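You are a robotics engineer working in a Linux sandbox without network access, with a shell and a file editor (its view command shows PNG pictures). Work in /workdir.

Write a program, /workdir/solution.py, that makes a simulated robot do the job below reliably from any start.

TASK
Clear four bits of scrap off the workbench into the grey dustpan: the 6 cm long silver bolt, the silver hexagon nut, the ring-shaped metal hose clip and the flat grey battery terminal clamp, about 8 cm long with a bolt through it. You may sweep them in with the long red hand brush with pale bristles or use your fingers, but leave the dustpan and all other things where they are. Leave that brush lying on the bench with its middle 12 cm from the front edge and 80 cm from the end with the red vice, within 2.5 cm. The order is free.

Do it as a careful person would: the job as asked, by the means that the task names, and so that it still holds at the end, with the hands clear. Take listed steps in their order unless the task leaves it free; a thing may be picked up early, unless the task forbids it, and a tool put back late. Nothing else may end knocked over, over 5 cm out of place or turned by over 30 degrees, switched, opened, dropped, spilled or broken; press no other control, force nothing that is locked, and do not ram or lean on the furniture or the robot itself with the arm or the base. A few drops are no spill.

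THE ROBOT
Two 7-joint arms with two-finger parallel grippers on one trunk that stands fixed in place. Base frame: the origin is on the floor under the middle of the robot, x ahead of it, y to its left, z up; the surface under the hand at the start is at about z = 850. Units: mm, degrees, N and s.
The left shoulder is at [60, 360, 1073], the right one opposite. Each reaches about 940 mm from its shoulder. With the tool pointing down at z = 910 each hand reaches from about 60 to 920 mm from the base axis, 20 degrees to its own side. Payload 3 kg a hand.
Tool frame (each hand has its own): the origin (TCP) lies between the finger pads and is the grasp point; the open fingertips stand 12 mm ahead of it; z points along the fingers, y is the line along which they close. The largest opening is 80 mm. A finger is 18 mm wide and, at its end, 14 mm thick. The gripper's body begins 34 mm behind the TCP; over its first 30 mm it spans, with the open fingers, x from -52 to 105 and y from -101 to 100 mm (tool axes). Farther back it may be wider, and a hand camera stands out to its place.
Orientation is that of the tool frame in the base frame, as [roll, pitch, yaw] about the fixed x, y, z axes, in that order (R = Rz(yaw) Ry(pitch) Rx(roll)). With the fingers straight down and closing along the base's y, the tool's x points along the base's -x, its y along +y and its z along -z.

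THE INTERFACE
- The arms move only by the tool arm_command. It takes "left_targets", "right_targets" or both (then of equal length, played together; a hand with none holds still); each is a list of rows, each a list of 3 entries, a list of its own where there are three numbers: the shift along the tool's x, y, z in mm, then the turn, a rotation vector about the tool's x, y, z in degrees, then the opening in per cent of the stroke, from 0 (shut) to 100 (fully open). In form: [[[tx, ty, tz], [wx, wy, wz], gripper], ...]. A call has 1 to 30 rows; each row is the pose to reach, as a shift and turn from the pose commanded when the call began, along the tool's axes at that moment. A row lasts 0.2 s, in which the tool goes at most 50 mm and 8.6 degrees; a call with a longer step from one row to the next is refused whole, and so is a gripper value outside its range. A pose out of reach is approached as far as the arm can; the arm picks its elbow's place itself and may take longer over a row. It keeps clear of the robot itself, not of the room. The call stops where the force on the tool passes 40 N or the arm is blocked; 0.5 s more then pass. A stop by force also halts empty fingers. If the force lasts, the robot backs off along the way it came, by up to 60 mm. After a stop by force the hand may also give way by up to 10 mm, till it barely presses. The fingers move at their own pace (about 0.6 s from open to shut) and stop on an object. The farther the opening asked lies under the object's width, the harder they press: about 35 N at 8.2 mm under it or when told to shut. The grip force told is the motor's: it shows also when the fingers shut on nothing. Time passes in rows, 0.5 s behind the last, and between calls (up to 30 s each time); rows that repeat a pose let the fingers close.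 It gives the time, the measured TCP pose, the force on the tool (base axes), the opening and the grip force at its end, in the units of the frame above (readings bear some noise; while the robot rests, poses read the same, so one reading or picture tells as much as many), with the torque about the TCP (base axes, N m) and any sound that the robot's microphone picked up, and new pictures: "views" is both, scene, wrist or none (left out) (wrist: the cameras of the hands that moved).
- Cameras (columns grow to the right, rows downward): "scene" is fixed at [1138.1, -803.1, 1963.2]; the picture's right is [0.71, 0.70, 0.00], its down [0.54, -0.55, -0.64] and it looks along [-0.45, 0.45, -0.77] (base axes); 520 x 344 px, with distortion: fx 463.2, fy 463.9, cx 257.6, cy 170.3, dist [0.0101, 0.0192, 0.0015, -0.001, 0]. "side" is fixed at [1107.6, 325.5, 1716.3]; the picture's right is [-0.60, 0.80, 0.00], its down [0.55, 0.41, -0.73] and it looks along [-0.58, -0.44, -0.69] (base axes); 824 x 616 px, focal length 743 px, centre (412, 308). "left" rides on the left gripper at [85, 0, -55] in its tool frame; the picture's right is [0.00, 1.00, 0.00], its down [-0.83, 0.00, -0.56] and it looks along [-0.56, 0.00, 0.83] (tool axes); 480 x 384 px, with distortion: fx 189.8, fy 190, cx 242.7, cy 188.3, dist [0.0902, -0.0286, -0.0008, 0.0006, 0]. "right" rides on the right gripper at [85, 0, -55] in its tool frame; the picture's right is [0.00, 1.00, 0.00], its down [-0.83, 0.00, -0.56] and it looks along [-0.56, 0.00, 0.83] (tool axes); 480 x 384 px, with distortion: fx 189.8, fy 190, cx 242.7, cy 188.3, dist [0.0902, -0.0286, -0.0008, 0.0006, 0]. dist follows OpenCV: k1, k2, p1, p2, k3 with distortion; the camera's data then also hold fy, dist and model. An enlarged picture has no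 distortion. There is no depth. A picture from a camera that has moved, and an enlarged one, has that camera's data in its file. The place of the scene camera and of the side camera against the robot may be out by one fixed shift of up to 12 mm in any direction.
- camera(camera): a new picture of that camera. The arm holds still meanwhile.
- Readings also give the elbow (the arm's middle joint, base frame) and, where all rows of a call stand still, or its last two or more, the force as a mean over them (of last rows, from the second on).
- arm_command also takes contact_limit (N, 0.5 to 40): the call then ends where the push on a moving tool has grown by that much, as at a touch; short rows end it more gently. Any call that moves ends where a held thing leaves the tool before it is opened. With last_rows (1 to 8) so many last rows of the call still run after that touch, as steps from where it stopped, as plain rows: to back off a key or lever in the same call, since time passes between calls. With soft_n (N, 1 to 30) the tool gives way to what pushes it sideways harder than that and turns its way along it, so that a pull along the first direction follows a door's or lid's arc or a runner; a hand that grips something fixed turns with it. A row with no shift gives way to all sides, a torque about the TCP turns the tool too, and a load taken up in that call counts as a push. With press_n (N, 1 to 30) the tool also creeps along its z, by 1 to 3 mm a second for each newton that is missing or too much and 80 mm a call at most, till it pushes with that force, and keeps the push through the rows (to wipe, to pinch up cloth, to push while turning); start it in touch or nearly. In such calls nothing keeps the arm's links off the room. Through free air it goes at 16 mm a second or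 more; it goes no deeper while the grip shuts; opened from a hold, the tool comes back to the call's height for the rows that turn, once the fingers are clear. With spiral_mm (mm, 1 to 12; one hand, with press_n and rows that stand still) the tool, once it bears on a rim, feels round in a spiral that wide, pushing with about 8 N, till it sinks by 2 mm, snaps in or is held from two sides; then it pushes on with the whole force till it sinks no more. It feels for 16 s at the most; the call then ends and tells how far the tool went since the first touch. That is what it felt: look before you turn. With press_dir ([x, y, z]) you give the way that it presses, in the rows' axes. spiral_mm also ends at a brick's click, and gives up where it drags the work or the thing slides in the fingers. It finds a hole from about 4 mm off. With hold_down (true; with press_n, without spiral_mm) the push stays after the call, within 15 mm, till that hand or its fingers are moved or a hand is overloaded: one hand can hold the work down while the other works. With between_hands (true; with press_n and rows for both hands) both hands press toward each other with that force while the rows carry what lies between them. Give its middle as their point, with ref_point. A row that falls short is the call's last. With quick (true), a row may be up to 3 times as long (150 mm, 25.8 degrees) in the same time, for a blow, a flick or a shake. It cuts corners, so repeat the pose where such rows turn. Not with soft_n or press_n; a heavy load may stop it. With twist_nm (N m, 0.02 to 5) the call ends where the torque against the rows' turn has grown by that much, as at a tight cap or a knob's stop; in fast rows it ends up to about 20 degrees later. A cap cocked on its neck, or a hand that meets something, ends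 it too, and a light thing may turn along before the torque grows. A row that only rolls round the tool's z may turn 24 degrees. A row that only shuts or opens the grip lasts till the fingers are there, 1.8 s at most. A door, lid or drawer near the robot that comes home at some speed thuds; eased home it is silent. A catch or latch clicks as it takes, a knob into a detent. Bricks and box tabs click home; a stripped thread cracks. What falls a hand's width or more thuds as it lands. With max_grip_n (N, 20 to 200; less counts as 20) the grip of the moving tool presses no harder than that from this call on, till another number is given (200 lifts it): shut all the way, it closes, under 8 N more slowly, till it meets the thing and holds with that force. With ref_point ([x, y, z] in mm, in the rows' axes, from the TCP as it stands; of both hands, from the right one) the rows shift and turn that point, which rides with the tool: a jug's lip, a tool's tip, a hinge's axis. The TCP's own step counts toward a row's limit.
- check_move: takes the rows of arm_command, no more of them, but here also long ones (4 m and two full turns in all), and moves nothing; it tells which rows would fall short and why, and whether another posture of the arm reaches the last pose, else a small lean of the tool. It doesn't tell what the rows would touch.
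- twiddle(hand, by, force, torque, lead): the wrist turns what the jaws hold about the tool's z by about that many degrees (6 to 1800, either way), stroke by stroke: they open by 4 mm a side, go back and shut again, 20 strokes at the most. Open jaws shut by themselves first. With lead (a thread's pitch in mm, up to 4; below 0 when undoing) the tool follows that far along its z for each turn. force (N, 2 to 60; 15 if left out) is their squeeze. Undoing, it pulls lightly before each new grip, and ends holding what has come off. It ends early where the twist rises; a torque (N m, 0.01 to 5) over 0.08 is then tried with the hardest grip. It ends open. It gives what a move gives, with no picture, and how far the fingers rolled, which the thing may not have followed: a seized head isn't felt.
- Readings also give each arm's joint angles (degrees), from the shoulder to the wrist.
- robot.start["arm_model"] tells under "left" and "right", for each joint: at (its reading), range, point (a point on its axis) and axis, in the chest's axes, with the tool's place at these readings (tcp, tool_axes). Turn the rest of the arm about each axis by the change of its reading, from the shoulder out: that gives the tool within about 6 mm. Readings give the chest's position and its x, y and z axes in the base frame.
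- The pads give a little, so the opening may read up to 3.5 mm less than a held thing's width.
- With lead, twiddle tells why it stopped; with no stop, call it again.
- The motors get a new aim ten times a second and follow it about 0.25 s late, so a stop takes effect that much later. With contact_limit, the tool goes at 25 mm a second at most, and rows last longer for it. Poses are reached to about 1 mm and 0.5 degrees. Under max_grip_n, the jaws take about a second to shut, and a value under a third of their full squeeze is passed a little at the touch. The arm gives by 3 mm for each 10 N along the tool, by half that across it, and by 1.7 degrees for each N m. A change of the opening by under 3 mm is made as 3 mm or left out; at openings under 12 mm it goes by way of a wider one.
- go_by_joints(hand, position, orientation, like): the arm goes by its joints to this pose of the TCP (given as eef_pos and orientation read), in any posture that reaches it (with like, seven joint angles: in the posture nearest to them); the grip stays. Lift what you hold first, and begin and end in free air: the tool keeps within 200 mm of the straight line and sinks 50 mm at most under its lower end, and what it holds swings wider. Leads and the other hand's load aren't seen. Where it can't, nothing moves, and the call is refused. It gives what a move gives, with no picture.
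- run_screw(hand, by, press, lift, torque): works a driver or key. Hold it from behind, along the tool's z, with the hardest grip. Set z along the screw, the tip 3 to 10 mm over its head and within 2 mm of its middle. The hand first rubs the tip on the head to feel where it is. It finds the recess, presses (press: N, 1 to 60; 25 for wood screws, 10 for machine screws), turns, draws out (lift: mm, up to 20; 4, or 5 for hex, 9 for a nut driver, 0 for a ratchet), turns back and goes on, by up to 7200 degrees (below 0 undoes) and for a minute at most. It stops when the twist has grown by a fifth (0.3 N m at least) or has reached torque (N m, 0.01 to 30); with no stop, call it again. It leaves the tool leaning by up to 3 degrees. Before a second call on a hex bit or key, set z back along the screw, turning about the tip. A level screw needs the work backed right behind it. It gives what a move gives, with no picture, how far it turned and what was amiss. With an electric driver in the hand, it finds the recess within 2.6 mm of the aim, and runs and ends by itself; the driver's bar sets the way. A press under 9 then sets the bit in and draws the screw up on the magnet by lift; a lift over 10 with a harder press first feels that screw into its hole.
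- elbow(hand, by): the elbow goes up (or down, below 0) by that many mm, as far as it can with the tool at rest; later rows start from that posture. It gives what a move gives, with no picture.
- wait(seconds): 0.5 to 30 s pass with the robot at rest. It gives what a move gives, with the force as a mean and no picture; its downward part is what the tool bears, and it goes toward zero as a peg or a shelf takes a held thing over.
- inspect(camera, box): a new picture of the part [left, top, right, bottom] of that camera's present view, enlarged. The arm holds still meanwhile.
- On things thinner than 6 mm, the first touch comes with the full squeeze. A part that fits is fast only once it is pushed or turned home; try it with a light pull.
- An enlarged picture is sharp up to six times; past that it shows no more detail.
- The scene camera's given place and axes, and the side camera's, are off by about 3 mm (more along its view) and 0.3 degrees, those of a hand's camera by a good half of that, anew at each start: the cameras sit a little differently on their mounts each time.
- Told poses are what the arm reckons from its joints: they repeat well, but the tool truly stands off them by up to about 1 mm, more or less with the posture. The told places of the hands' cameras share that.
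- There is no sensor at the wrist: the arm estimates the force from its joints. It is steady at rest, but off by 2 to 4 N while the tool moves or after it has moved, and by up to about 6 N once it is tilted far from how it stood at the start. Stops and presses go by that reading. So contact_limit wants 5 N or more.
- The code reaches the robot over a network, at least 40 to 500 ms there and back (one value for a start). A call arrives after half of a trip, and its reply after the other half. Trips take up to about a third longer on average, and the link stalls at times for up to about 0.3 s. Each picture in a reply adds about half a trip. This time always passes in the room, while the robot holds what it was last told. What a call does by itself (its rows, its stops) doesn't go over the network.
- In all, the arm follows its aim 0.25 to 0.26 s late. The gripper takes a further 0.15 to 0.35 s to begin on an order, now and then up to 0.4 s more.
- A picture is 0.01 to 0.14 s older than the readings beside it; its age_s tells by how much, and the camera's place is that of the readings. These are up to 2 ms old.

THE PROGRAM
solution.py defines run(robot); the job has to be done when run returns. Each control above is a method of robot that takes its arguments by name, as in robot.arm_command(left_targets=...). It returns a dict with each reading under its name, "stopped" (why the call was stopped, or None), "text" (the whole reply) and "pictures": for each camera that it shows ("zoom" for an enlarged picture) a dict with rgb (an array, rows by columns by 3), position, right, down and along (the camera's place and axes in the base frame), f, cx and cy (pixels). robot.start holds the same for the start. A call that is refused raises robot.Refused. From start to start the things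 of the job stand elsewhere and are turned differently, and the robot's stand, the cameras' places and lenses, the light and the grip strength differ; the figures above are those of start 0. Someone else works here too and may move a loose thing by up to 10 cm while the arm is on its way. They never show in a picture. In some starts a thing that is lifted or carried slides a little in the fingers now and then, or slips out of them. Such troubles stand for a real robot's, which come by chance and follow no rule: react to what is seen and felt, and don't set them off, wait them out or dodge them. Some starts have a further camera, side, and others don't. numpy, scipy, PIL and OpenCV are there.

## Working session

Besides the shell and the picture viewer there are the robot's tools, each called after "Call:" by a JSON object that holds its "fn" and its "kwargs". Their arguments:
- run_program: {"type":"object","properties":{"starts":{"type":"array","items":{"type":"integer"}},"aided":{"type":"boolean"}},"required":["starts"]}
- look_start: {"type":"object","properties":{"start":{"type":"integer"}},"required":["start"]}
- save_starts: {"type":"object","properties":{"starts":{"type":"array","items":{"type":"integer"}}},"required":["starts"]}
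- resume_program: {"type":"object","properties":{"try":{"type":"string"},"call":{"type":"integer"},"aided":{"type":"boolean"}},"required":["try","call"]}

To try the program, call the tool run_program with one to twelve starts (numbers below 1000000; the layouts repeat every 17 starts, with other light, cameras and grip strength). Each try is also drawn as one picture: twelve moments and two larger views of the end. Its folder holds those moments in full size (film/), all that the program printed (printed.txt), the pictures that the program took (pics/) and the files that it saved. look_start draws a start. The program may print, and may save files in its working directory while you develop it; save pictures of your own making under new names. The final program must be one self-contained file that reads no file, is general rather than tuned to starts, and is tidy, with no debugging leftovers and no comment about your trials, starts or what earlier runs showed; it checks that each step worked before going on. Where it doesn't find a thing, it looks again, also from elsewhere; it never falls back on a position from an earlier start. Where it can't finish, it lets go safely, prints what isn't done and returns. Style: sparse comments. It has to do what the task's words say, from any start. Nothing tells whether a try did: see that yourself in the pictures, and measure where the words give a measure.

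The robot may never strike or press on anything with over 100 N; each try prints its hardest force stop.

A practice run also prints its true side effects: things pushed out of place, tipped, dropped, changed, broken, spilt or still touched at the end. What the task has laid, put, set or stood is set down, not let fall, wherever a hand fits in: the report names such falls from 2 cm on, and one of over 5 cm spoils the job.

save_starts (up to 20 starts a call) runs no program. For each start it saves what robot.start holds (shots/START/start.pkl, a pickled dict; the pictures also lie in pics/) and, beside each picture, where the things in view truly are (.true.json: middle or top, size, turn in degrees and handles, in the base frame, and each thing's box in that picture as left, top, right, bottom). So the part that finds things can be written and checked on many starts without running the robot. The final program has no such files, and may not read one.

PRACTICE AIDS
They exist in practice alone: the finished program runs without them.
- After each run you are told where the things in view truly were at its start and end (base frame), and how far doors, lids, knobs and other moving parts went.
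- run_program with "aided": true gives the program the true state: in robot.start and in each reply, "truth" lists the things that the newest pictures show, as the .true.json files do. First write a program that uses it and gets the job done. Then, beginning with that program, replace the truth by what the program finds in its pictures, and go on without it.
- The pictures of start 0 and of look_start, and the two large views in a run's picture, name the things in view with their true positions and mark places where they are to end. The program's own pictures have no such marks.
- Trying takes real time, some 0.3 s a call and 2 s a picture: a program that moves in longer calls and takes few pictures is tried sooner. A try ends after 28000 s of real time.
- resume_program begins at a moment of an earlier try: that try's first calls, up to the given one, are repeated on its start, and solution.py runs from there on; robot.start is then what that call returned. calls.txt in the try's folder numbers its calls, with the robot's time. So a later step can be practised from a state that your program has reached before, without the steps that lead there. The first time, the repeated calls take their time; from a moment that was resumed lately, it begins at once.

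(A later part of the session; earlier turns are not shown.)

Call:
{"fn": "run_program", "kwargs": {"starts": [1003,1004,1005,1006,1007,1008,1009,1010,1011,1012]}}

```text
start 1003: the program ran to its end; ended at 393 s after 169 calls; force stops 0; side effects: none; picture: runs/019_start1003/film.png
truly, at the start (base frame, mm): bolt middle [562.0, -74.0, 859.0], turned 37.0 degrees; dustpan top [628.0, -447.0, 855.0], turned 89.0 degrees; nut middle [625.0, -57.0, 854.0], turned 137.0 degrees; hose clip middle [681.0, -177.0, 856.0], turned -139.0 degrees; battery terminal clamp middle [832.0, -358.0, 859.0], turned -98.0 degrees; hand brush middle [514.0, 218.0, 889.0], turned -90.0 degrees; workbench top top [980.0, -120.0, 850.0], turned -90.0 degrees; cover bolt middle [770.0, 86.0, 884.0], turned -90.0 degrees; dustpan middle [627.0, -485.0, 882.0], turned 89.0 degrees; small washer middle [774.0, 210.0, 853.0], turned -90.0 degrees; black card end middle [815.0, 218.0, 853.0], turned to 0.0 degrees (shut 0.0, open 150.0); plastic tag middle [780.0, 15.0, 851.0], turned -90.0 degrees; cover bolt middle [859.0, 175.0, 884.0], turned -90.0 degrees; cover bolt middle [803.0, -34.0, 884.0], turned -90.0 degrees; plastic tag middle [781.0, -219.0, 851.0], turned -90.0 degrees; purple battery pack release button middle [873.0, 266.0, 895.0], slid to -0.0 (shut 0.0, open 3.0)
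truly, at the end (base frame, mm): bolt middle [695.0, -428.0, 863.0], turned 87.0 degrees; dustpan top [628.0, -447.0, 855.0], turned 89.0 degrees; nut middle [548.0, -403.0, 858.0], turned 119.0 degrees; hose clip middle [626.0, -417.0, 860.0], turned -147.0 degrees; battery terminal clamp middle [564.0, -453.0, 860.0], turned 69.0 degrees; hand brush middle [579.0, 67.0, 889.0], turned -90.0 degrees; terminal clamp bolt middle [561.0, -473.0, 861.0], turned to -0.0 degrees (shut 0.0, open 720.0); vice jaw middle [470.0, 760.0, 920.0], slid to 0.0 (shut 0.0, open 80.0); dustpan middle [627.0, -485.0, 882.0], turned 89.0 degrees; vice screw bar middle [395.0, 760.0, 896.0], turned to 0.0 degrees (shut 0.0, open 200.0)
truly, parts that move: black card end turns from 0 (shut) to 150 (open) degrees: 0 at the start, 0 to 0 on the way, 0 at the end; purple battery pack release button slides from 0 (shut) to 3 (open) mm: -0 at the start, -0 to -0 on the way, -0 at the end; vice jaw slides from 0 (shut) to 80 (open) mm: 0 at the start, 0 to 0 on the way, 0 at the end; vice screw bar turns from 0 (shut) to 200 (open) degrees: 0 at the start, 0 to 0 on the way, 0 at the end; parts scale tare button slides from 0 (shut) to 2 (open) mm: -0 at the start, -0 to -0 on the way, -0 at the end; round cream release button slides from 0 (shut) to 4 (open) mm: -0 at the start, -0 to -0 on the way, -0 at the end; terminal clamp bolt turns from 0 (shut) to 720 (open) degrees: -0 at the start, -0 to -0 on the way, -0 at the end; spare purple pack release button slides from 0 (shut) to 3 (open) mm: -0 at the start, -0 to -0 on the way, -0 at the end
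Done: the scrap is in the dustpan and the brush is at its place.

start 1004: the program ran to its end; ended at 451 s after 175 calls; force stops 0; side effects: none; picture: runs/019_start1004/film.png
truly, at the start (base frame, mm): bolt middle [457.0, 79.0, 859.0], turned -8.0 degrees; dustpan top [541.0, -421.0, 855.0], turned 98.0 degrees; nut middle [477.0, -68.0, 854.0], turned -171.0 degrees; hose clip middle [656.0, 135.0, 856.0], turned -149.0 degrees; battery terminal clamp middle [782.0, -358.0, 859.0], turned -98.0 degrees; hand brush middle [527.0, 242.0, 889.0], turned -90.0 degrees; cover bolt middle [720.0, 86.0, 884.0], turned -90.0 degrees; plastic tag middle [731.0, -219.0, 851.0], turned -90.0 degrees; dustpan middle [546.0, -458.0, 882.0], turned 98.0 degrees; round cream release button middle [824.0, -336.0, 900.0], slid to -0.0 (shut 0.0, open 4.0); small washer middle [724.0, 210.0, 853.0], turned -90.0 degrees; terminal clamp bolt middle [781.0, -338.0, 861.0], turned to -0.0 degrees (shut 0.0, open 720.0); red box flap middle [777.0, -340.0, 851.0], turned -90.0 degrees; cover bolt middle [809.0, 175.0, 884.0], turned -90.0 degrees; black card end middle [765.0, 218.0, 853.0], turned to 0.0 degrees (shut 0.0, open 150.0); pressure plate middle [836.0, -161.0, 894.0], turned -90.0 degrees
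truly, at the end (base frame, mm): bolt middle [631.0, -361.0, 861.0], turned -84.0 degrees; dustpan top [541.0, -421.0, 855.0], turned 98.0 degrees; nut middle [599.0, -370.0, 858.0], turned -171.0 degrees; hose clip middle [537.0, -392.0, 860.0], turned -142.0 degrees; battery terminal clamp middle [479.0, -439.0, 860.0], turned 80.0 degrees; hand brush middle [527.0, 69.0, 889.0], turned -90.0 degrees; terminal clamp bolt middle [479.0, -459.0, 861.0], turned to -0.0 degrees (shut 0.0, open 720.0); dustpan middle [546.0, -458.0, 882.0], turned 98.0 degrees; spare purple pack release button middle [753.0, -602.0, 892.0], slid to -0.0 (shut 0.0, open 3.0); parts scale tare button middle [739.0, 470.0, 869.0], slid to -0.0 (shut 0.0, open 2.0)
truly, parts that move: round cream release button slides from 0 (shut) to 4 (open) mm: -0 at the start, -0 to -0 on the way, -0 at the end; terminal clamp bolt turns from 0 (shut) to 720 (open) degrees: -0 at the start, -0 to -0 on the way, -0 at the end; black card end turns from 0 (shut) to 150 (open) degrees: 0 at the start, 0 to 0 on the way, 0 at the end; purple battery pack release button slides from 0 (shut) to 3 (open) mm: -0 at the start, -0 to -0 on the way, -0 at the end; parts scale tare button slides from 0 (shut) to 2 (open) mm: -0 at the start, -0 to -0 on the way, -0 at the end; spare purple pack release button slides from 0 (shut) to 3 (open) mm: -0 at the start, -0 to -0 on the way, -0 at the end; vice jaw slides from 0 (shut) to 80 (open) mm: 0 at the start, 0 to 0 on the way, 0 at the end; vice screw bar turns from 0 (shut) to 200 (open) degrees: 0 at the start, 0 to 0 on the way, 0 at the end
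Done: the scrap is in the dustpan and the brush is at its place.

start 1005: the program ran to its end; ended at 443 s after 153 calls; force stops 0; side effects: none; picture: runs/019_start1005/film.png
truly, at the start (base frame, mm): bolt middle [557.0, -57.0, 859.0], turned -166.0 degrees; dustpan top [540.0, -250.0, 855.0], turned 90.0 degrees; nut middle [619.0, -58.0, 854.0], turned 46.0 degrees; hose clip middle [510.0, 103.0, 856.0], turned 82.0 degrees; battery terminal clamp middle [782.0, -308.0, 859.0], turned -98.0 degrees; hand brush middle [593.0, 300.0, 889.0], turned -90.0 degrees; workbench top top [930.0, -70.0, 850.0], turned -90.0 degrees; dustpan middle [540.0, -288.0, 882.0], turned 90.0 degrees; plastic tag middle [731.0, -169.0, 851.0], turned -90.0 degrees; round cream release button middle [824.0, -286.0, 900.0], slid to -0.0 (shut 0.0, open 4.0); terminal clamp bolt middle [781.0, -288.0, 861.0], turned to -0.0 degrees (shut 0.0, open 720.0); red box flap middle [777.0, -290.0, 851.0], turned -90.0 degrees; pressure plate middle [836.0, -111.0, 894.0], turned -90.0 degrees; dusty battery pack middle [875.0, -276.0, 884.0], turned -85.0 degrees; cover bolt middle [720.0, 136.0, 884.0], turned -90.0 degrees; cover bolt middle [753.0, 16.0, 884.0], turned -90.0 degrees
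truly, at the end (base frame, mm): bolt middle [621.0, -226.0, 863.0], turned -91.0 degrees; dustpan top [540.0, -250.0, 855.0], turned 90.0 degrees; nut middle [459.0, -211.0, 858.0], turned 60.0 degrees; hose clip middle [559.0, -232.0, 860.0], turned 44.0 degrees; battery terminal clamp middle [476.0, -262.0, 860.0], turned 73.0 degrees; hand brush middle [529.0, 117.0, 889.0], turned -90.0 degrees; workbench top top [930.0, -70.0, 850.0], turned -90.0 degrees; vice jaw middle [420.0, 810.0, 920.0], slid to 0.0 (shut 0.0, open 80.0); terminal clamp bolt middle [474.0, -282.0, 861.0], turned to -0.0 degrees (shut 0.0, open 720.0); spare purple pack release button middle [753.0, -552.0, 892.0], slid to -0.0 (shut 0.0, open 3.0); parts scale tare button middle [739.0, 520.0, 869.0], slid to -0.0 (shut 0.0, open 2.0); vice screw bar middle [345.0, 810.0, 896.0], turned to 0.0 degrees (shut 0.0, open 200.0)
truly, parts that move: round cream release button slides from 0 (shut) to 4 (open) mm: -0 at the start, -0 to -0 on the way, -0 at the end; terminal clamp bolt turns from 0 (shut) to 720 (open) degrees: -0 at the start, -0 to -0 on the way, -0 at the end; spare purple pack release button slides from 0 (shut) to 3 (open) mm: -0 at the start, -0 to -0 on the way, -0 at the end; vice jaw slides from 0 (shut) to 80 (open) mm: 0 at the start, 0 to 0 on the way, 0 at the end; parts scale tare button slides from 0 (shut) to 2 (open) mm: -0 at the start, -0 to -0 on the way, -0 at the end; vice screw bar turns from 0 (shut) to 200 (open) degrees: 0 at the start, 0 to 0 on the way, 0 at the end; purple battery pack release button slides from 0 (shut) to 3 (open) mm: -0 at the start, -0 to -0 on the way, -0 at the end; black card end turns from 0 (shut) to 150 (open) degrees: 0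 at the start, 0 to 0 on the way, 0 at the end
Done: the scrap is in the dustpan and the brush is at its place.

start 1006: the program ran to its end; ended at 345 s after 144 calls; force stops 0; side effects: none; picture: runs/019_start1006/film.png
truly, at the start (base frame, mm): bolt middle [621.0, -10.0, 859.0], turned -81.0 degrees; dustpan top [510.0, -300.0, 855.0], turned -90.0 degrees; nut middle [372.0, -27.0, 854.0], turned 64.0 degrees; hose clip middle [423.0, 148.0, 856.0], turned 33.0 degrees; battery terminal clamp middle [732.0, -308.0, 859.0], turned -98.0 degrees; hand brush middle [505.0, 312.0, 889.0], turned -90.0 degrees; workbench top top [880.0, -70.0, 850.0], turned -90.0 degrees; dustpan middle [510.0, -262.0, 882.0], turned -90.0 degrees; cover bolt middle [670.0, 136.0, 884.0], turned -90.0 degrees; round cream release button middle [774.0, -286.0, 900.0], slid to -0.0 (shut 0.0, open 4.0); small washer middle [674.0, 260.0, 853.0], turned -90.0 degrees; terminal clamp bolt middle [731.0, -288.0, 861.0], turned to -0.0 degrees (shut 0.0, open 720.0); plastic tag middle [681.0, -169.0, 851.0], turned -90.0 degrees; red box flap middle [727.0, -290.0, 851.0], turned -90.0 degrees; cover bolt middle [759.0, 225.0, 884.0], turned -90.0 degrees; black card end middle [715.0, 268.0, 853.0], turned to 0.0 degrees (shut 0.0, open 150.0)
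truly, at the end (base frame, mm): bolt middle [559.0, -327.0, 863.0], turned -91.0 degrees; dustpan top [510.0, -300.0, 855.0], turned -90.0 degrees; nut middle [589.0, -344.0, 858.0], turned 60.0 degrees; hose clip middle [508.0, -331.0, 860.0], turned 31.0 degrees; battery terminal clamp middle [444.0, -310.0, 860.0], turned -78.0 degrees; hand brush middle [482.0, 120.0, 889.0], turned -90.0 degrees; workbench top top [880.0, -70.0, 850.0], turned -90.0 degrees; spare purple pack release button middle [703.0, -552.0, 892.0], slid to -0.0 (shut 0.0, open 3.0); parts scale tare button middle [689.0, 520.0, 869.0], slid to -0.0 (shut 0.0, open 2.0); terminal clamp bolt middle [436.0, -292.0, 862.0], turned to -0.0 degrees (shut 0.0, open 720.0); dustpan middle [510.0, -262.0, 882.0], turned -90.0 degrees; vice jaw middle [370.0, 810.0, 920.0], slid to 0.0 (shut 0.0, open 80.0); sponge middle [710.0, -660.0, 866.0]; spare purple pack middle [750.0, -545.0, 875.0], turned -82.0 degrees
truly, parts that move: round cream release button slides from 0 (shut) to 4 (open) mm: -0 at the start, -0 to -0 on the way, -0 at the end; terminal clamp bolt turns from 0 (shut) to 720 (open) degrees: -0 at the start, -0 to -0 on the way, -0 at the end; black card end turns from 0 (shut) to 150 (open) degrees: 0 at the start, 0 to 0 on the way, 0 at the end; purple battery pack release button slides from 0 (shut) to 3 (open) mm: -0 at the start, -0 to -0 on the way, -0 at the end; spare purple pack release button slides from 0 (shut) to 3 (open) mm: -0 at the start, -0 to -0 on the way, -0 at the end; parts scale tare button slides from 0 (shut) to 2 (open) mm: -0 at the start, -0 to -0 on the way, -0 at the end; vice jaw slides from 0 (shut) to 80 (open) mm: 0 at the start, 0 to 0 on the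 way, 0 at the end; vice screw bar turns from 0 (shut) to 200 (open) degrees: 0 at the start, 0 to 0 on the way, 0 at the end
Done: the scrap is in the dustpan and the brush is at its place.

start 1007: the program ran to its end; ended at 496 s after 188 calls; force stops 0; side effects: none; picture: runs/019_start1007/film.png
truly, at the start (base frame, mm): bolt middle [446.0, 122.0, 859.0], turned -10.0 degrees; dustpan top [560.0, -250.0, 855.0], turned -90.0 degrees; nut middle [584.0, 47.0, 854.0], turned 158.0 degrees; hose clip middle [532.0, 120.0, 856.0], turned 13.0 degrees; battery terminal clamp middle [782.0, -258.0, 859.0], turned -98.0 degrees; hand brush middle [472.0, 347.0, 889.0], turned -90.0 degrees; workbench top top [930.0, -20.0, 850.0], turned -90.0 degrees; cover bolt middle [720.0, 186.0, 884.0], turned -90.0 degrees; dustpan middle [560.0, -212.0, 882.0], turned -90.0 degrees; small washer middle [724.0, 310.0, 853.0], turned -90.0 degrees; round cream release button middle [824.0, -236.0, 900.0], slid to -0.0 (shut 0.0, open 4.0); cover bolt middle [809.0, 275.0, 884.0], turned -90.0 degrees; cover bolt middle [753.0, 66.0, 884.0], turned -90.0 degrees; plastic tag middle [730.0, 115.0, 851.0], turned -90.0 degrees; plastic tag middle [731.0, -119.0, 851.0], turned -90.0 degrees; terminal clamp bolt middle [781.0, -238.0, 861.0], turned to -0.0 degrees (shut 0.0, open 720.0)
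truly, at the end (base frame, mm): bolt middle [647.0, -223.0, 860.0], turned 108.0 degrees; dustpan top [560.0, -250.0, 855.0], turned -90.0 degrees; nut middle [547.0, -293.0, 858.0], turned 120.0 degrees; hose clip middle [609.0, -277.0, 860.0], turned -25.0 degrees; battery terminal clamp middle [498.0, -259.0, 860.0], turned -79.0 degrees; hand brush middle [530.0, 168.0, 889.0], turned -90.0 degrees; workbench top top [930.0, -20.0, 850.0], turned -90.0 degrees; spare purple pack release button middle [753.0, -502.0, 892.0], slid to -0.0 (shut 0.0, open 3.0); parts scale tare button middle [739.0, 570.0, 869.0], slid to -0.0 (shut 0.0, open 2.0)
truly, parts that move: round cream release button slides from 0 (shut) to 4 (open) mm: -0 at the start, -0 to -0 on the way, -0 at the end; terminal clamp bolt turns from 0 (shut) to 720 (open) degrees: -0 at the start, -0 to -0 on the way, -0 at the end; black card end turns from 0 (shut) to 150 (open) degrees: 0 at the start, 0 to 0 on the way, 0 at the end; purple battery pack release button slides from 0 (shut) to 3 (open) mm: -0 at the start, -0 to -0 on the way, -0 at the end; parts scale tare button slides from 0 (shut) to 2 (open) mm: -0 at the start, -0 to -0 on the way, -0 at the end; vice jaw slides from 0 (shut) to 80 (open) mm: 0 at the start, 0 to 0 on the way, 0 at the end; vice screw bar turns from 0 (shut) to 200 (open) degrees: 0 at the start, 0 to 0 on the way, 0 at the end; spare purple pack release button slides from 0 (shut) to 3 (open) mm: -0 at the start, -0 to -0 on the way, -0 at the end
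Done: the scrap is in the dustpan and the brush is at its place.

start 1008: the program ran to its end; ended at 394 s after 169 calls; force stops 0; side effects: none; picture: runs/019_start1008/film.png
truly, at the start (base frame, mm): bolt middle [512.0, 28.0, 859.0], turned 82.0 degrees; dustpan top [560.0, -350.0, 855.0], turned -90.0 degrees; nut middle [606.0, -66.0, 854.0], turned 148.0 degrees; hose clip middle [655.0, 31.0, 856.0], turned -44.0 degrees; battery terminal clamp middle [782.0, -358.0, 859.0], turned -98.0 degrees; hand brush middle [483.0, 224.0, 889.0], turned -90.0 degrees; workbench top top [930.0, -120.0, 850.0], turned -90.0 degrees; dustpan middle [560.0, -312.0, 882.0], turned -90.0 degrees; cover bolt middle [720.0, 86.0, 884.0], turned -90.0 degrees; small washer middle [724.0, 210.0, 853.0], turned -90.0 degrees; cover bolt middle [809.0, 175.0, 884.0], turned -90.0 degrees; black card end middle [765.0, 218.0, 853.0], turned to 0.0 degrees (shut 0.0, open 150.0); purple battery pack release button middle [823.0, 266.0, 895.0], slid to -0.0 (shut 0.0, open 3.0); plastic tag middle [730.0, 15.0, 851.0], turned -90.0 degrees; cover bolt middle [753.0, -34.0, 884.0], turned -90.0 degrees; plastic tag middle [731.0, -219.0, 851.0], turned -90.0 degrees
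truly, at the end (base frame, mm): bolt middle [639.0, -380.0, 863.0], turned 89.0 degrees; dustpan top [560.0, -350.0, 855.0], turned -90.0 degrees; nut middle [608.0, -395.0, 858.0], turned 120.0 degrees; hose clip middle [575.0, -351.0, 860.0], turned 15.0 degrees; battery terminal clamp middle [496.0, -361.0, 860.0], turned -80.0 degrees; hand brush middle [531.0, 69.0, 889.0], turned -90.0 degrees; vice jaw middle [420.0, 760.0, 920.0], slid to 0.0 (shut 0.0, open 80.0); terminal clamp bolt middle [489.0, -342.0, 862.0], turned to -0.0 degrees (shut 0.0, open 720.0); dustpan middle [560.0, -312.0, 882.0], turned -90.0 degrees; vice screw bar middle [345.0, 760.0, 896.0], turned to 0.0 degrees (shut 0.0, open 200.0); spare purple pack release button middle [753.0, -602.0, 892.0], slid to -0.0 (shut 0.0, open 3.0); parts scale tare button middle [739.0, 470.0, 869.0], slid to -0.0 (shut 0.0, open 2.0)
truly, parts that move: black card end turns from 0 (shut) to 150 (open) degrees: 0 at the start, 0 to 0 on the way, 0 at the end; purple battery pack release button slides from 0 (shut) to 3 (open) mm: -0 at the start, -0 to -0 on the way, -0 at the end; vice jaw slides from 0 (shut) to 80 (open) mm: 0 at the start, 0 to 0 on the way, 0 at the end; vice screw bar turns from 0 (shut) to 200 (open) degrees: 0 at the start, 0 to 0 on the way, 0 at the end; parts scale tare button slides from 0 (shut) to 2 (open) mm: -0 at the start, -0 to -0 on the way, -0 at the end; spare purple pack release button slides from 0 (shut) to 3 (open) mm: -0 at the start, -0 to -0 on the way, -0 at the end; round cream release button slides from 0 (shut) to 4 (open) mm: -0 at the start, -0 to -0 on the way, -0 at the end; terminal clamp bolt turns from 0 (shut) to 720 (open) degrees: -0 at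 the start, -0 to -0 on the way, -0 at the end
Done: the scrap is in the dustpan and the brush is at its place.

start 1009: the program ran to its end; ended at 413 s after 142 calls; force stops 0; side effects: none; picture: runs/019_start1009/film.png
truly, at the start (base frame, mm): bolt middle [491.0, 2.0, 859.0], turned -160.0 degrees; dustpan top [510.0, -250.0, 855.0], turned -90.0 degrees; nut middle [431.0, -12.0, 854.0], turned 32.0 degrees; hose clip middle [462.0, 105.0, 856.0], turned -40.0 degrees; battery terminal clamp middle [732.0, -258.0, 859.0], turned -98.0 degrees; hand brush middle [581.0, 337.0, 889.0], turned -90.0 degrees; workbench top top [880.0, -20.0, 850.0], turned -90.0 degrees; cover bolt middle [670.0, 186.0, 884.0], turned -90.0 degrees; cover bolt middle [703.0, 66.0, 884.0], turned -90.0 degrees; plastic tag middle [680.0, 115.0, 851.0], turned -90.0 degrees; dustpan middle [510.0, -212.0, 882.0], turned -90.0 degrees; round cream release button middle [774.0, -236.0, 900.0], slid to -0.0 (shut 0.0, open 4.0); small washer middle [674.0, 310.0, 853.0], turned -90.0 degrees; terminal clamp bolt middle [731.0, -238.0, 861.0], turned to -0.0 degrees (shut 0.0, open 720.0); cover bolt middle [759.0, 275.0, 884.0], turned -90.0 degrees; red box flap middle [727.0, -240.0, 851.0], turned -90.0 degrees
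truly, at the end (base frame, mm): bolt middle [524.0, -228.0, 862.0], turned -1.0 degrees; dustpan top [510.0, -250.0, 855.0], turned -90.0 degrees; nut middle [508.0, -263.0, 858.0], turned 1.0 degrees; hose clip middle [569.0, -283.0, 860.0], turned -44.0 degrees; battery terminal clamp middle [445.0, -262.0, 860.0], turned -78.0 degrees; hand brush middle [480.0, 168.0, 889.0], turned -90.0 degrees; workbench top top [880.0, -20.0, 850.0], turned -90.0 degrees; spare purple pack release button middle [703.0, -502.0, 892.0], slid to -0.0 (shut 0.0, open 3.0); parts scale tare button middle [689.0, 570.0, 869.0], slid to -0.0 (shut 0.0, open 2.0); sponge middle [710.0, -610.0, 866.0]; small washer middle [674.0, 310.0, 853.0], turned -90.0 degrees; terminal clamp bolt middle [437.0, -243.0, 862.0], turned to -0.0 degrees (shut 0.0, open 720.0); spare purple pack middle [750.0, -495.0, 875.0], turned -82.0 degrees
truly, parts that move: round cream release button slides from 0 (shut) to 4 (open) mm: -0 at the start, -0 to -0 on the way, -0 at the end; terminal clamp bolt turns from 0 (shut) to 720 (open) degrees: -0 at the start, -0 to -0 on the way, -0 at the end; black card end turns from 0 (shut) to 150 (open) degrees: 0 at the start, 0 to 0 on the way, 0 at the end; spare purple pack release button slides from 0 (shut) to 3 (open) mm: -0 at the start, -0 to -0 on the way, -0 at the end; purple battery pack release button slides from 0 (shut) to 3 (open) mm: -0 at the start, -0 to -0 on the way, -0 at the end; parts scale tare button slides from 0 (shut) to 2 (open) mm: -0 at the start, -0 to -0 on the way, -0 at the end; vice jaw slides from 0 (shut) to 80 (open) mm: 0 at the start, 0 to 0 on the way, 0 at the end; black card end turns from 0 (shut) to 150 (open)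 degrees: 0 at the start, 0 to 0 on the way, 0 at the end
Done: the scrap is in the dustpan and the brush is at its place.

start 1010: the program ran to its end; ended at 367 s after 142 calls; force stops 0; side effects: none; picture: runs/019_start1010/film.png
truly, at the start (base frame, mm): bolt middle [548.0, -38.0, 859.0], turned 117.0 degrees; dustpan top [521.0, -344.0, 855.0], turned 100.0 degrees; nut middle [500.0, 11.0, 854.0], turned -90.0 degrees; hose clip middle [640.0, 158.0, 856.0], turned 85.0 degrees; battery terminal clamp middle [782.0, -308.0, 859.0], turned -98.0 degrees; hand brush middle [483.0, 304.0, 889.0], turned -90.0 degrees; workbench top top [930.0, -70.0, 850.0], turned -90.0 degrees; cover bolt middle [720.0, 136.0, 884.0], turned -90.0 degrees; small washer middle [724.0, 260.0, 853.0], turned -90.0 degrees; dustpan middle [527.0, -381.0, 882.0], turned 100.0 degrees; cover bolt middle [809.0, 225.0, 884.0], turned -90.0 degrees; black card end middle [765.0, 268.0, 853.0], turned to 0.0 degrees (shut 0.0, open 150.0); purple battery pack release button middle [823.0, 316.0, 895.0], slid to -0.0 (shut 0.0, open 3.0); plastic tag middle [730.0, 65.0, 851.0], turned -90.0 degrees; cover bolt middle [753.0, 16.0, 884.0], turned -90.0 degrees; flattened wiper sleeve middle [830.0, 266.0, 853.0], turned -90.0 degrees
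truly, at the end (base frame, mm): bolt middle [578.0, -309.0, 863.0], turned 114.0 degrees; dustpan top [521.0, -344.0, 855.0], turned 100.0 degrees; nut middle [437.0, -316.0, 858.0], turned -110.0 degrees; hose clip middle [522.0, -320.0, 860.0], turned 78.0 degrees; battery terminal clamp middle [458.0, -361.0, 860.0], turned 82.0 degrees; hand brush middle [530.0, 119.0, 889.0], turned -89.0 degrees; terminal clamp bolt middle [460.0, -381.0, 861.0], turned to -0.0 degrees (shut 0.0, open 720.0); dustpan middle [527.0, -381.0, 882.0], turned 100.0 degrees; spare purple pack release button middle [753.0, -552.0, 892.0], slid to -0.0 (shut 0.0, open 3.0); parts scale tare button middle [739.0, 520.0, 869.0], slid to -0.0 (shut 0.0, open 2.0)
truly, parts that move: black card end turns from 0 (shut) to 150 (open) degrees: 0 at the start, 0 to 0 on the way, 0 at the end; purple battery pack release button slides from 0 (shut) to 3 (open) mm: -0 at the start, -0 to -0 on the way, -0 at the end; parts scale tare button slides from 0 (shut) to 2 (open) mm: -0 at the start, -0 to -0 on the way, -0 at the end; spare purple pack release button slides from 0 (shut) to 3 (open) mm: -0 at the start, -0 to -0 on the way, -0 at the end; vice jaw slides from 0 (shut) to 80 (open) mm: 0 at the start, 0 to 0 on the way, 0 at the end; vice screw bar turns from 0 (shut) to 200 (open) degrees: 0 at the start, 0 to 0 on the way, 0 at the end; round cream release button slides from 0 (shut) to 4 (open) mm: -0 at the start, -0 to -0 on the way, -0 at the end; terminal clamp bolt turns from 0 (shut) to 720 (open) degrees: -0 at the start, -0 to -0 on the way, -0 at the end
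Done: the scrap is in the dustpan and the brush is at its place.

start 1011: the program ran to its end; ended at 464 s after 149 calls; force stops 0; side effects: none; picture: runs/019_start1011/film.png
truly, at the start (base frame, mm): bolt middle [535.0, 69.0, 859.0], turned -134.0 degrees; dustpan top [563.0, -212.0, 855.0], turned 90.0 degrees; nut middle [551.0, 147.0, 854.0], turned 173.0 degrees; hose clip middle [570.0, -27.0, 856.0], turned 65.0 degrees; battery terminal clamp middle [782.0, -258.0, 859.0], turned -98.0 degrees; hand brush middle [638.0, 351.0, 889.0], turned -90.0 degrees; workbench top top [930.0, -20.0, 850.0], turned -90.0 degrees; dustpan middle [563.0, -250.0, 882.0], turned 90.0 degrees; cover bolt middle [720.0, 186.0, 884.0], turned -90.0 degrees; cover bolt middle [753.0, 66.0, 884.0], turned -90.0 degrees; plastic tag middle [730.0, 115.0, 851.0], turned -90.0 degrees; small washer middle [724.0, 310.0, 853.0], turned -90.0 degrees; cover bolt middle [809.0, 275.0, 884.0], turned -90.0 degrees; plastic tag middle [731.0, -119.0, 851.0], turned -90.0 degrees; black card end middle [765.0, 318.0, 853.0], turned to 0.0 degrees (shut 0.0, open 150.0); terminal clamp bolt middle [781.0, -238.0, 861.0], turned to -0.0 degrees (shut 0.0, open 720.0)
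truly, at the end (base frame, mm): bolt middle [640.0, -188.0, 863.0], turned -91.0 degrees; dustpan top [563.0, -212.0, 855.0], turned 90.0 degrees; nut middle [624.0, -238.0, 857.0], turned 105.0 degrees; hose clip middle [579.0, -186.0, 860.0], turned 141.0 degrees; battery terminal clamp middle [499.0, -203.0, 860.0], turned -96.0 degrees; hand brush middle [531.0, 166.0, 889.0], turned -90.0 degrees; spare purple pack release button middle [753.0, -502.0, 892.0], slid to -0.0 (shut 0.0, open 3.0); parts scale tare button middle [739.0, 570.0, 869.0], slid to -0.0 (shut 0.0, open 2.0)
truly, parts that move: black card end turns from 0 (shut) to 150 (open) degrees: 0 at the start, 0 to 0 on the way, 0 at the end; terminal clamp bolt turns from 0 (shut) to 720 (open) degrees: -0 at the start, -0 to -0 on the way, 0 at the end; spare purple pack release button slides from 0 (shut) to 3 (open) mm: -0 at the start, -0 to -0 on the way, -0 at the end; parts scale tare button slides from 0 (shut) to 2 (open) mm: -0 at the start, -0 to -0 on the way, -0 at the end; vice jaw slides from 0 (shut) to 80 (open) mm: 0 at the start, 0 to 0 on the way, 0 at the end; vice screw bar turns from 0 (shut) to 200 (open) degrees: 0 at the start, 0 to 0 on the way, 0 at the end; round cream release button slides from 0 (shut) to 4 (open) mm: -0 at the start, -0 to -0 on the way, -0 at the end; purple battery pack release button slides from 0 (shut) to 3 (open) mm: -0 at the start, -0 to -0 on the way, -0 at the end
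Done: the scrap is in the dustpan and the brush is at its place.

start 1012: the program ran to its end; ended at 520 s after 199 calls; force stops 0; side effects: none; picture: runs/019_start1012/film.png
truly, at the start (base frame, mm): bolt middle [615.0, 187.0, 859.0], turned -170.0 degrees; dustpan top [588.0, -336.0, 855.0], turned -79.0 degrees; nut middle [705.0, 200.0, 854.0], turned -120.0 degrees; hose clip middle [482.0, 92.0, 856.0], turned 149.0 degrees; battery terminal clamp middle [832.0, -258.0, 859.0], turned -98.0 degrees; hand brush middle [641.0, 383.0, 889.0], turned -90.0 degrees; workbench top top [980.0, -20.0, 850.0], turned -90.0 degrees; cover bolt middle [770.0, 186.0, 884.0], turned -90.0 degrees; small washer middle [774.0, 310.0, 853.0], turned -90.0 degrees; black card end middle [815.0, 318.0, 853.0], turned to 0.0 degrees (shut 0.0, open 150.0); cover bolt middle [859.0, 275.0, 884.0], turned -90.0 degrees; dustpan middle [581.0, -298.0, 882.0], turned -79.0 degrees; plastic tag middle [780.0, 115.0, 851.0], turned -90.0 degrees; cover bolt middle [803.0, 66.0, 884.0], turned -90.0 degrees; purple battery pack release button middle [873.0, 366.0, 895.0], slid to -0.0 (shut 0.0, open 3.0); plastic tag middle [781.0, -119.0, 851.0], turned -90.0 degrees
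truly, at the end (base frame, mm): bolt middle [585.0, -326.0, 862.0], turned -94.0 degrees; dustpan top [588.0, -336.0, 855.0], turned -79.0 degrees; nut middle [611.0, -372.0, 858.0], turned -124.0 degrees; hose clip middle [533.0, -375.0, 860.0], turned 59.0 degrees; battery terminal clamp middle [652.0, -331.0, 860.0], turned -98.0 degrees; hand brush middle [580.0, 165.0, 889.0], turned -90.0 degrees; workbench top top [980.0, -20.0, 850.0], turned -90.0 degrees; dustpan middle [581.0, -298.0, 882.0], turned -79.0 degrees
truly, parts that move: black card end turns from 0 (shut) to 150 (open) degrees: 0 at the start, 0 to 0 on the way, 0 at the end; purple battery pack release button slides from 0 (shut) to 3 (open) mm: -0 at the start, -0 to -0 on the way, -0 at the end; vice jaw slides from 0 (shut) to 80 (open) mm: 0 at the start, 0 to 0 on the way, 0 at the end; parts scale tare button slides from 0 (shut) to 2 (open) mm: -0 at the start, -0 to -0 on the way, -0 at the end; vice screw bar turns from 0 (shut) to 200 (open) degrees: 0 at the start, 0 to 0 on the way, 0 at the end; round cream release button slides from 0 (shut) to 4 (open) mm: -0 at the start, -0 to -0 on the way, -0 at the end; terminal clamp bolt turns from 0 (shut) to 720 (open) degrees: -0 at the start, -0 to -0 on the way, -0 at the end; spare purple pack release button slides from 0 (shut) to 3 (open) mm: -0 at the start, -0 to -0 on the way, -0 at the end
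Done: the scrap is in the dustpan and the brush is at its place.
```

```bash
cd /workdir && cmp solution.py old/final_v1.py && echo same && ls runs | tail -12 && ls runs/019_start1003 && for d in runs/019_start*; do echo "== $d"; cat $d/printed.txt | tail -8; grep -ci "left the tool\|slip" $d/calls.txt; done
```

```text
same
018_start3
018_start9
019_start1003
019_start1004
019_start1005
019_start1006
019_start1007
019_start1008
019_start1009
019_start1010
019_start1011
019_start1012
calls.txt
film
film.png
pics
printed.txt
solution.py
== runs/019_start1003
Done: the scrap is in the dustpan and the brush is at its place.
0
== runs/019_start1004
Done: the scrap is in the dustpan and the brush is at its place.
0
== runs/019_start1005
Done: the scrap is in the dustpan and the brush is at its place.
0
== runs/019_start1006
Done: the scrap is in the dustpan and the brush is at its place.
0
== runs/019_start1007
Done: the scrap is in the dustpan and the brush is at its place.
0
== runs/019_start1008
Done: the scrap is in the dustpan and the brush is at its place.
0
== runs/019_start1009
Done: the scrap is in the dustpan and the brush is at its place.
0
== runs/019_start1010
Done: the scrap is in the dustpan and the brush is at its place.
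0
== runs/019_start1011
Done: the scrap is in the dustpan and the brush is at its place.
0
== runs/019_start1012
Done: the scrap is in the dustpan and the brush is at its place.
0
```

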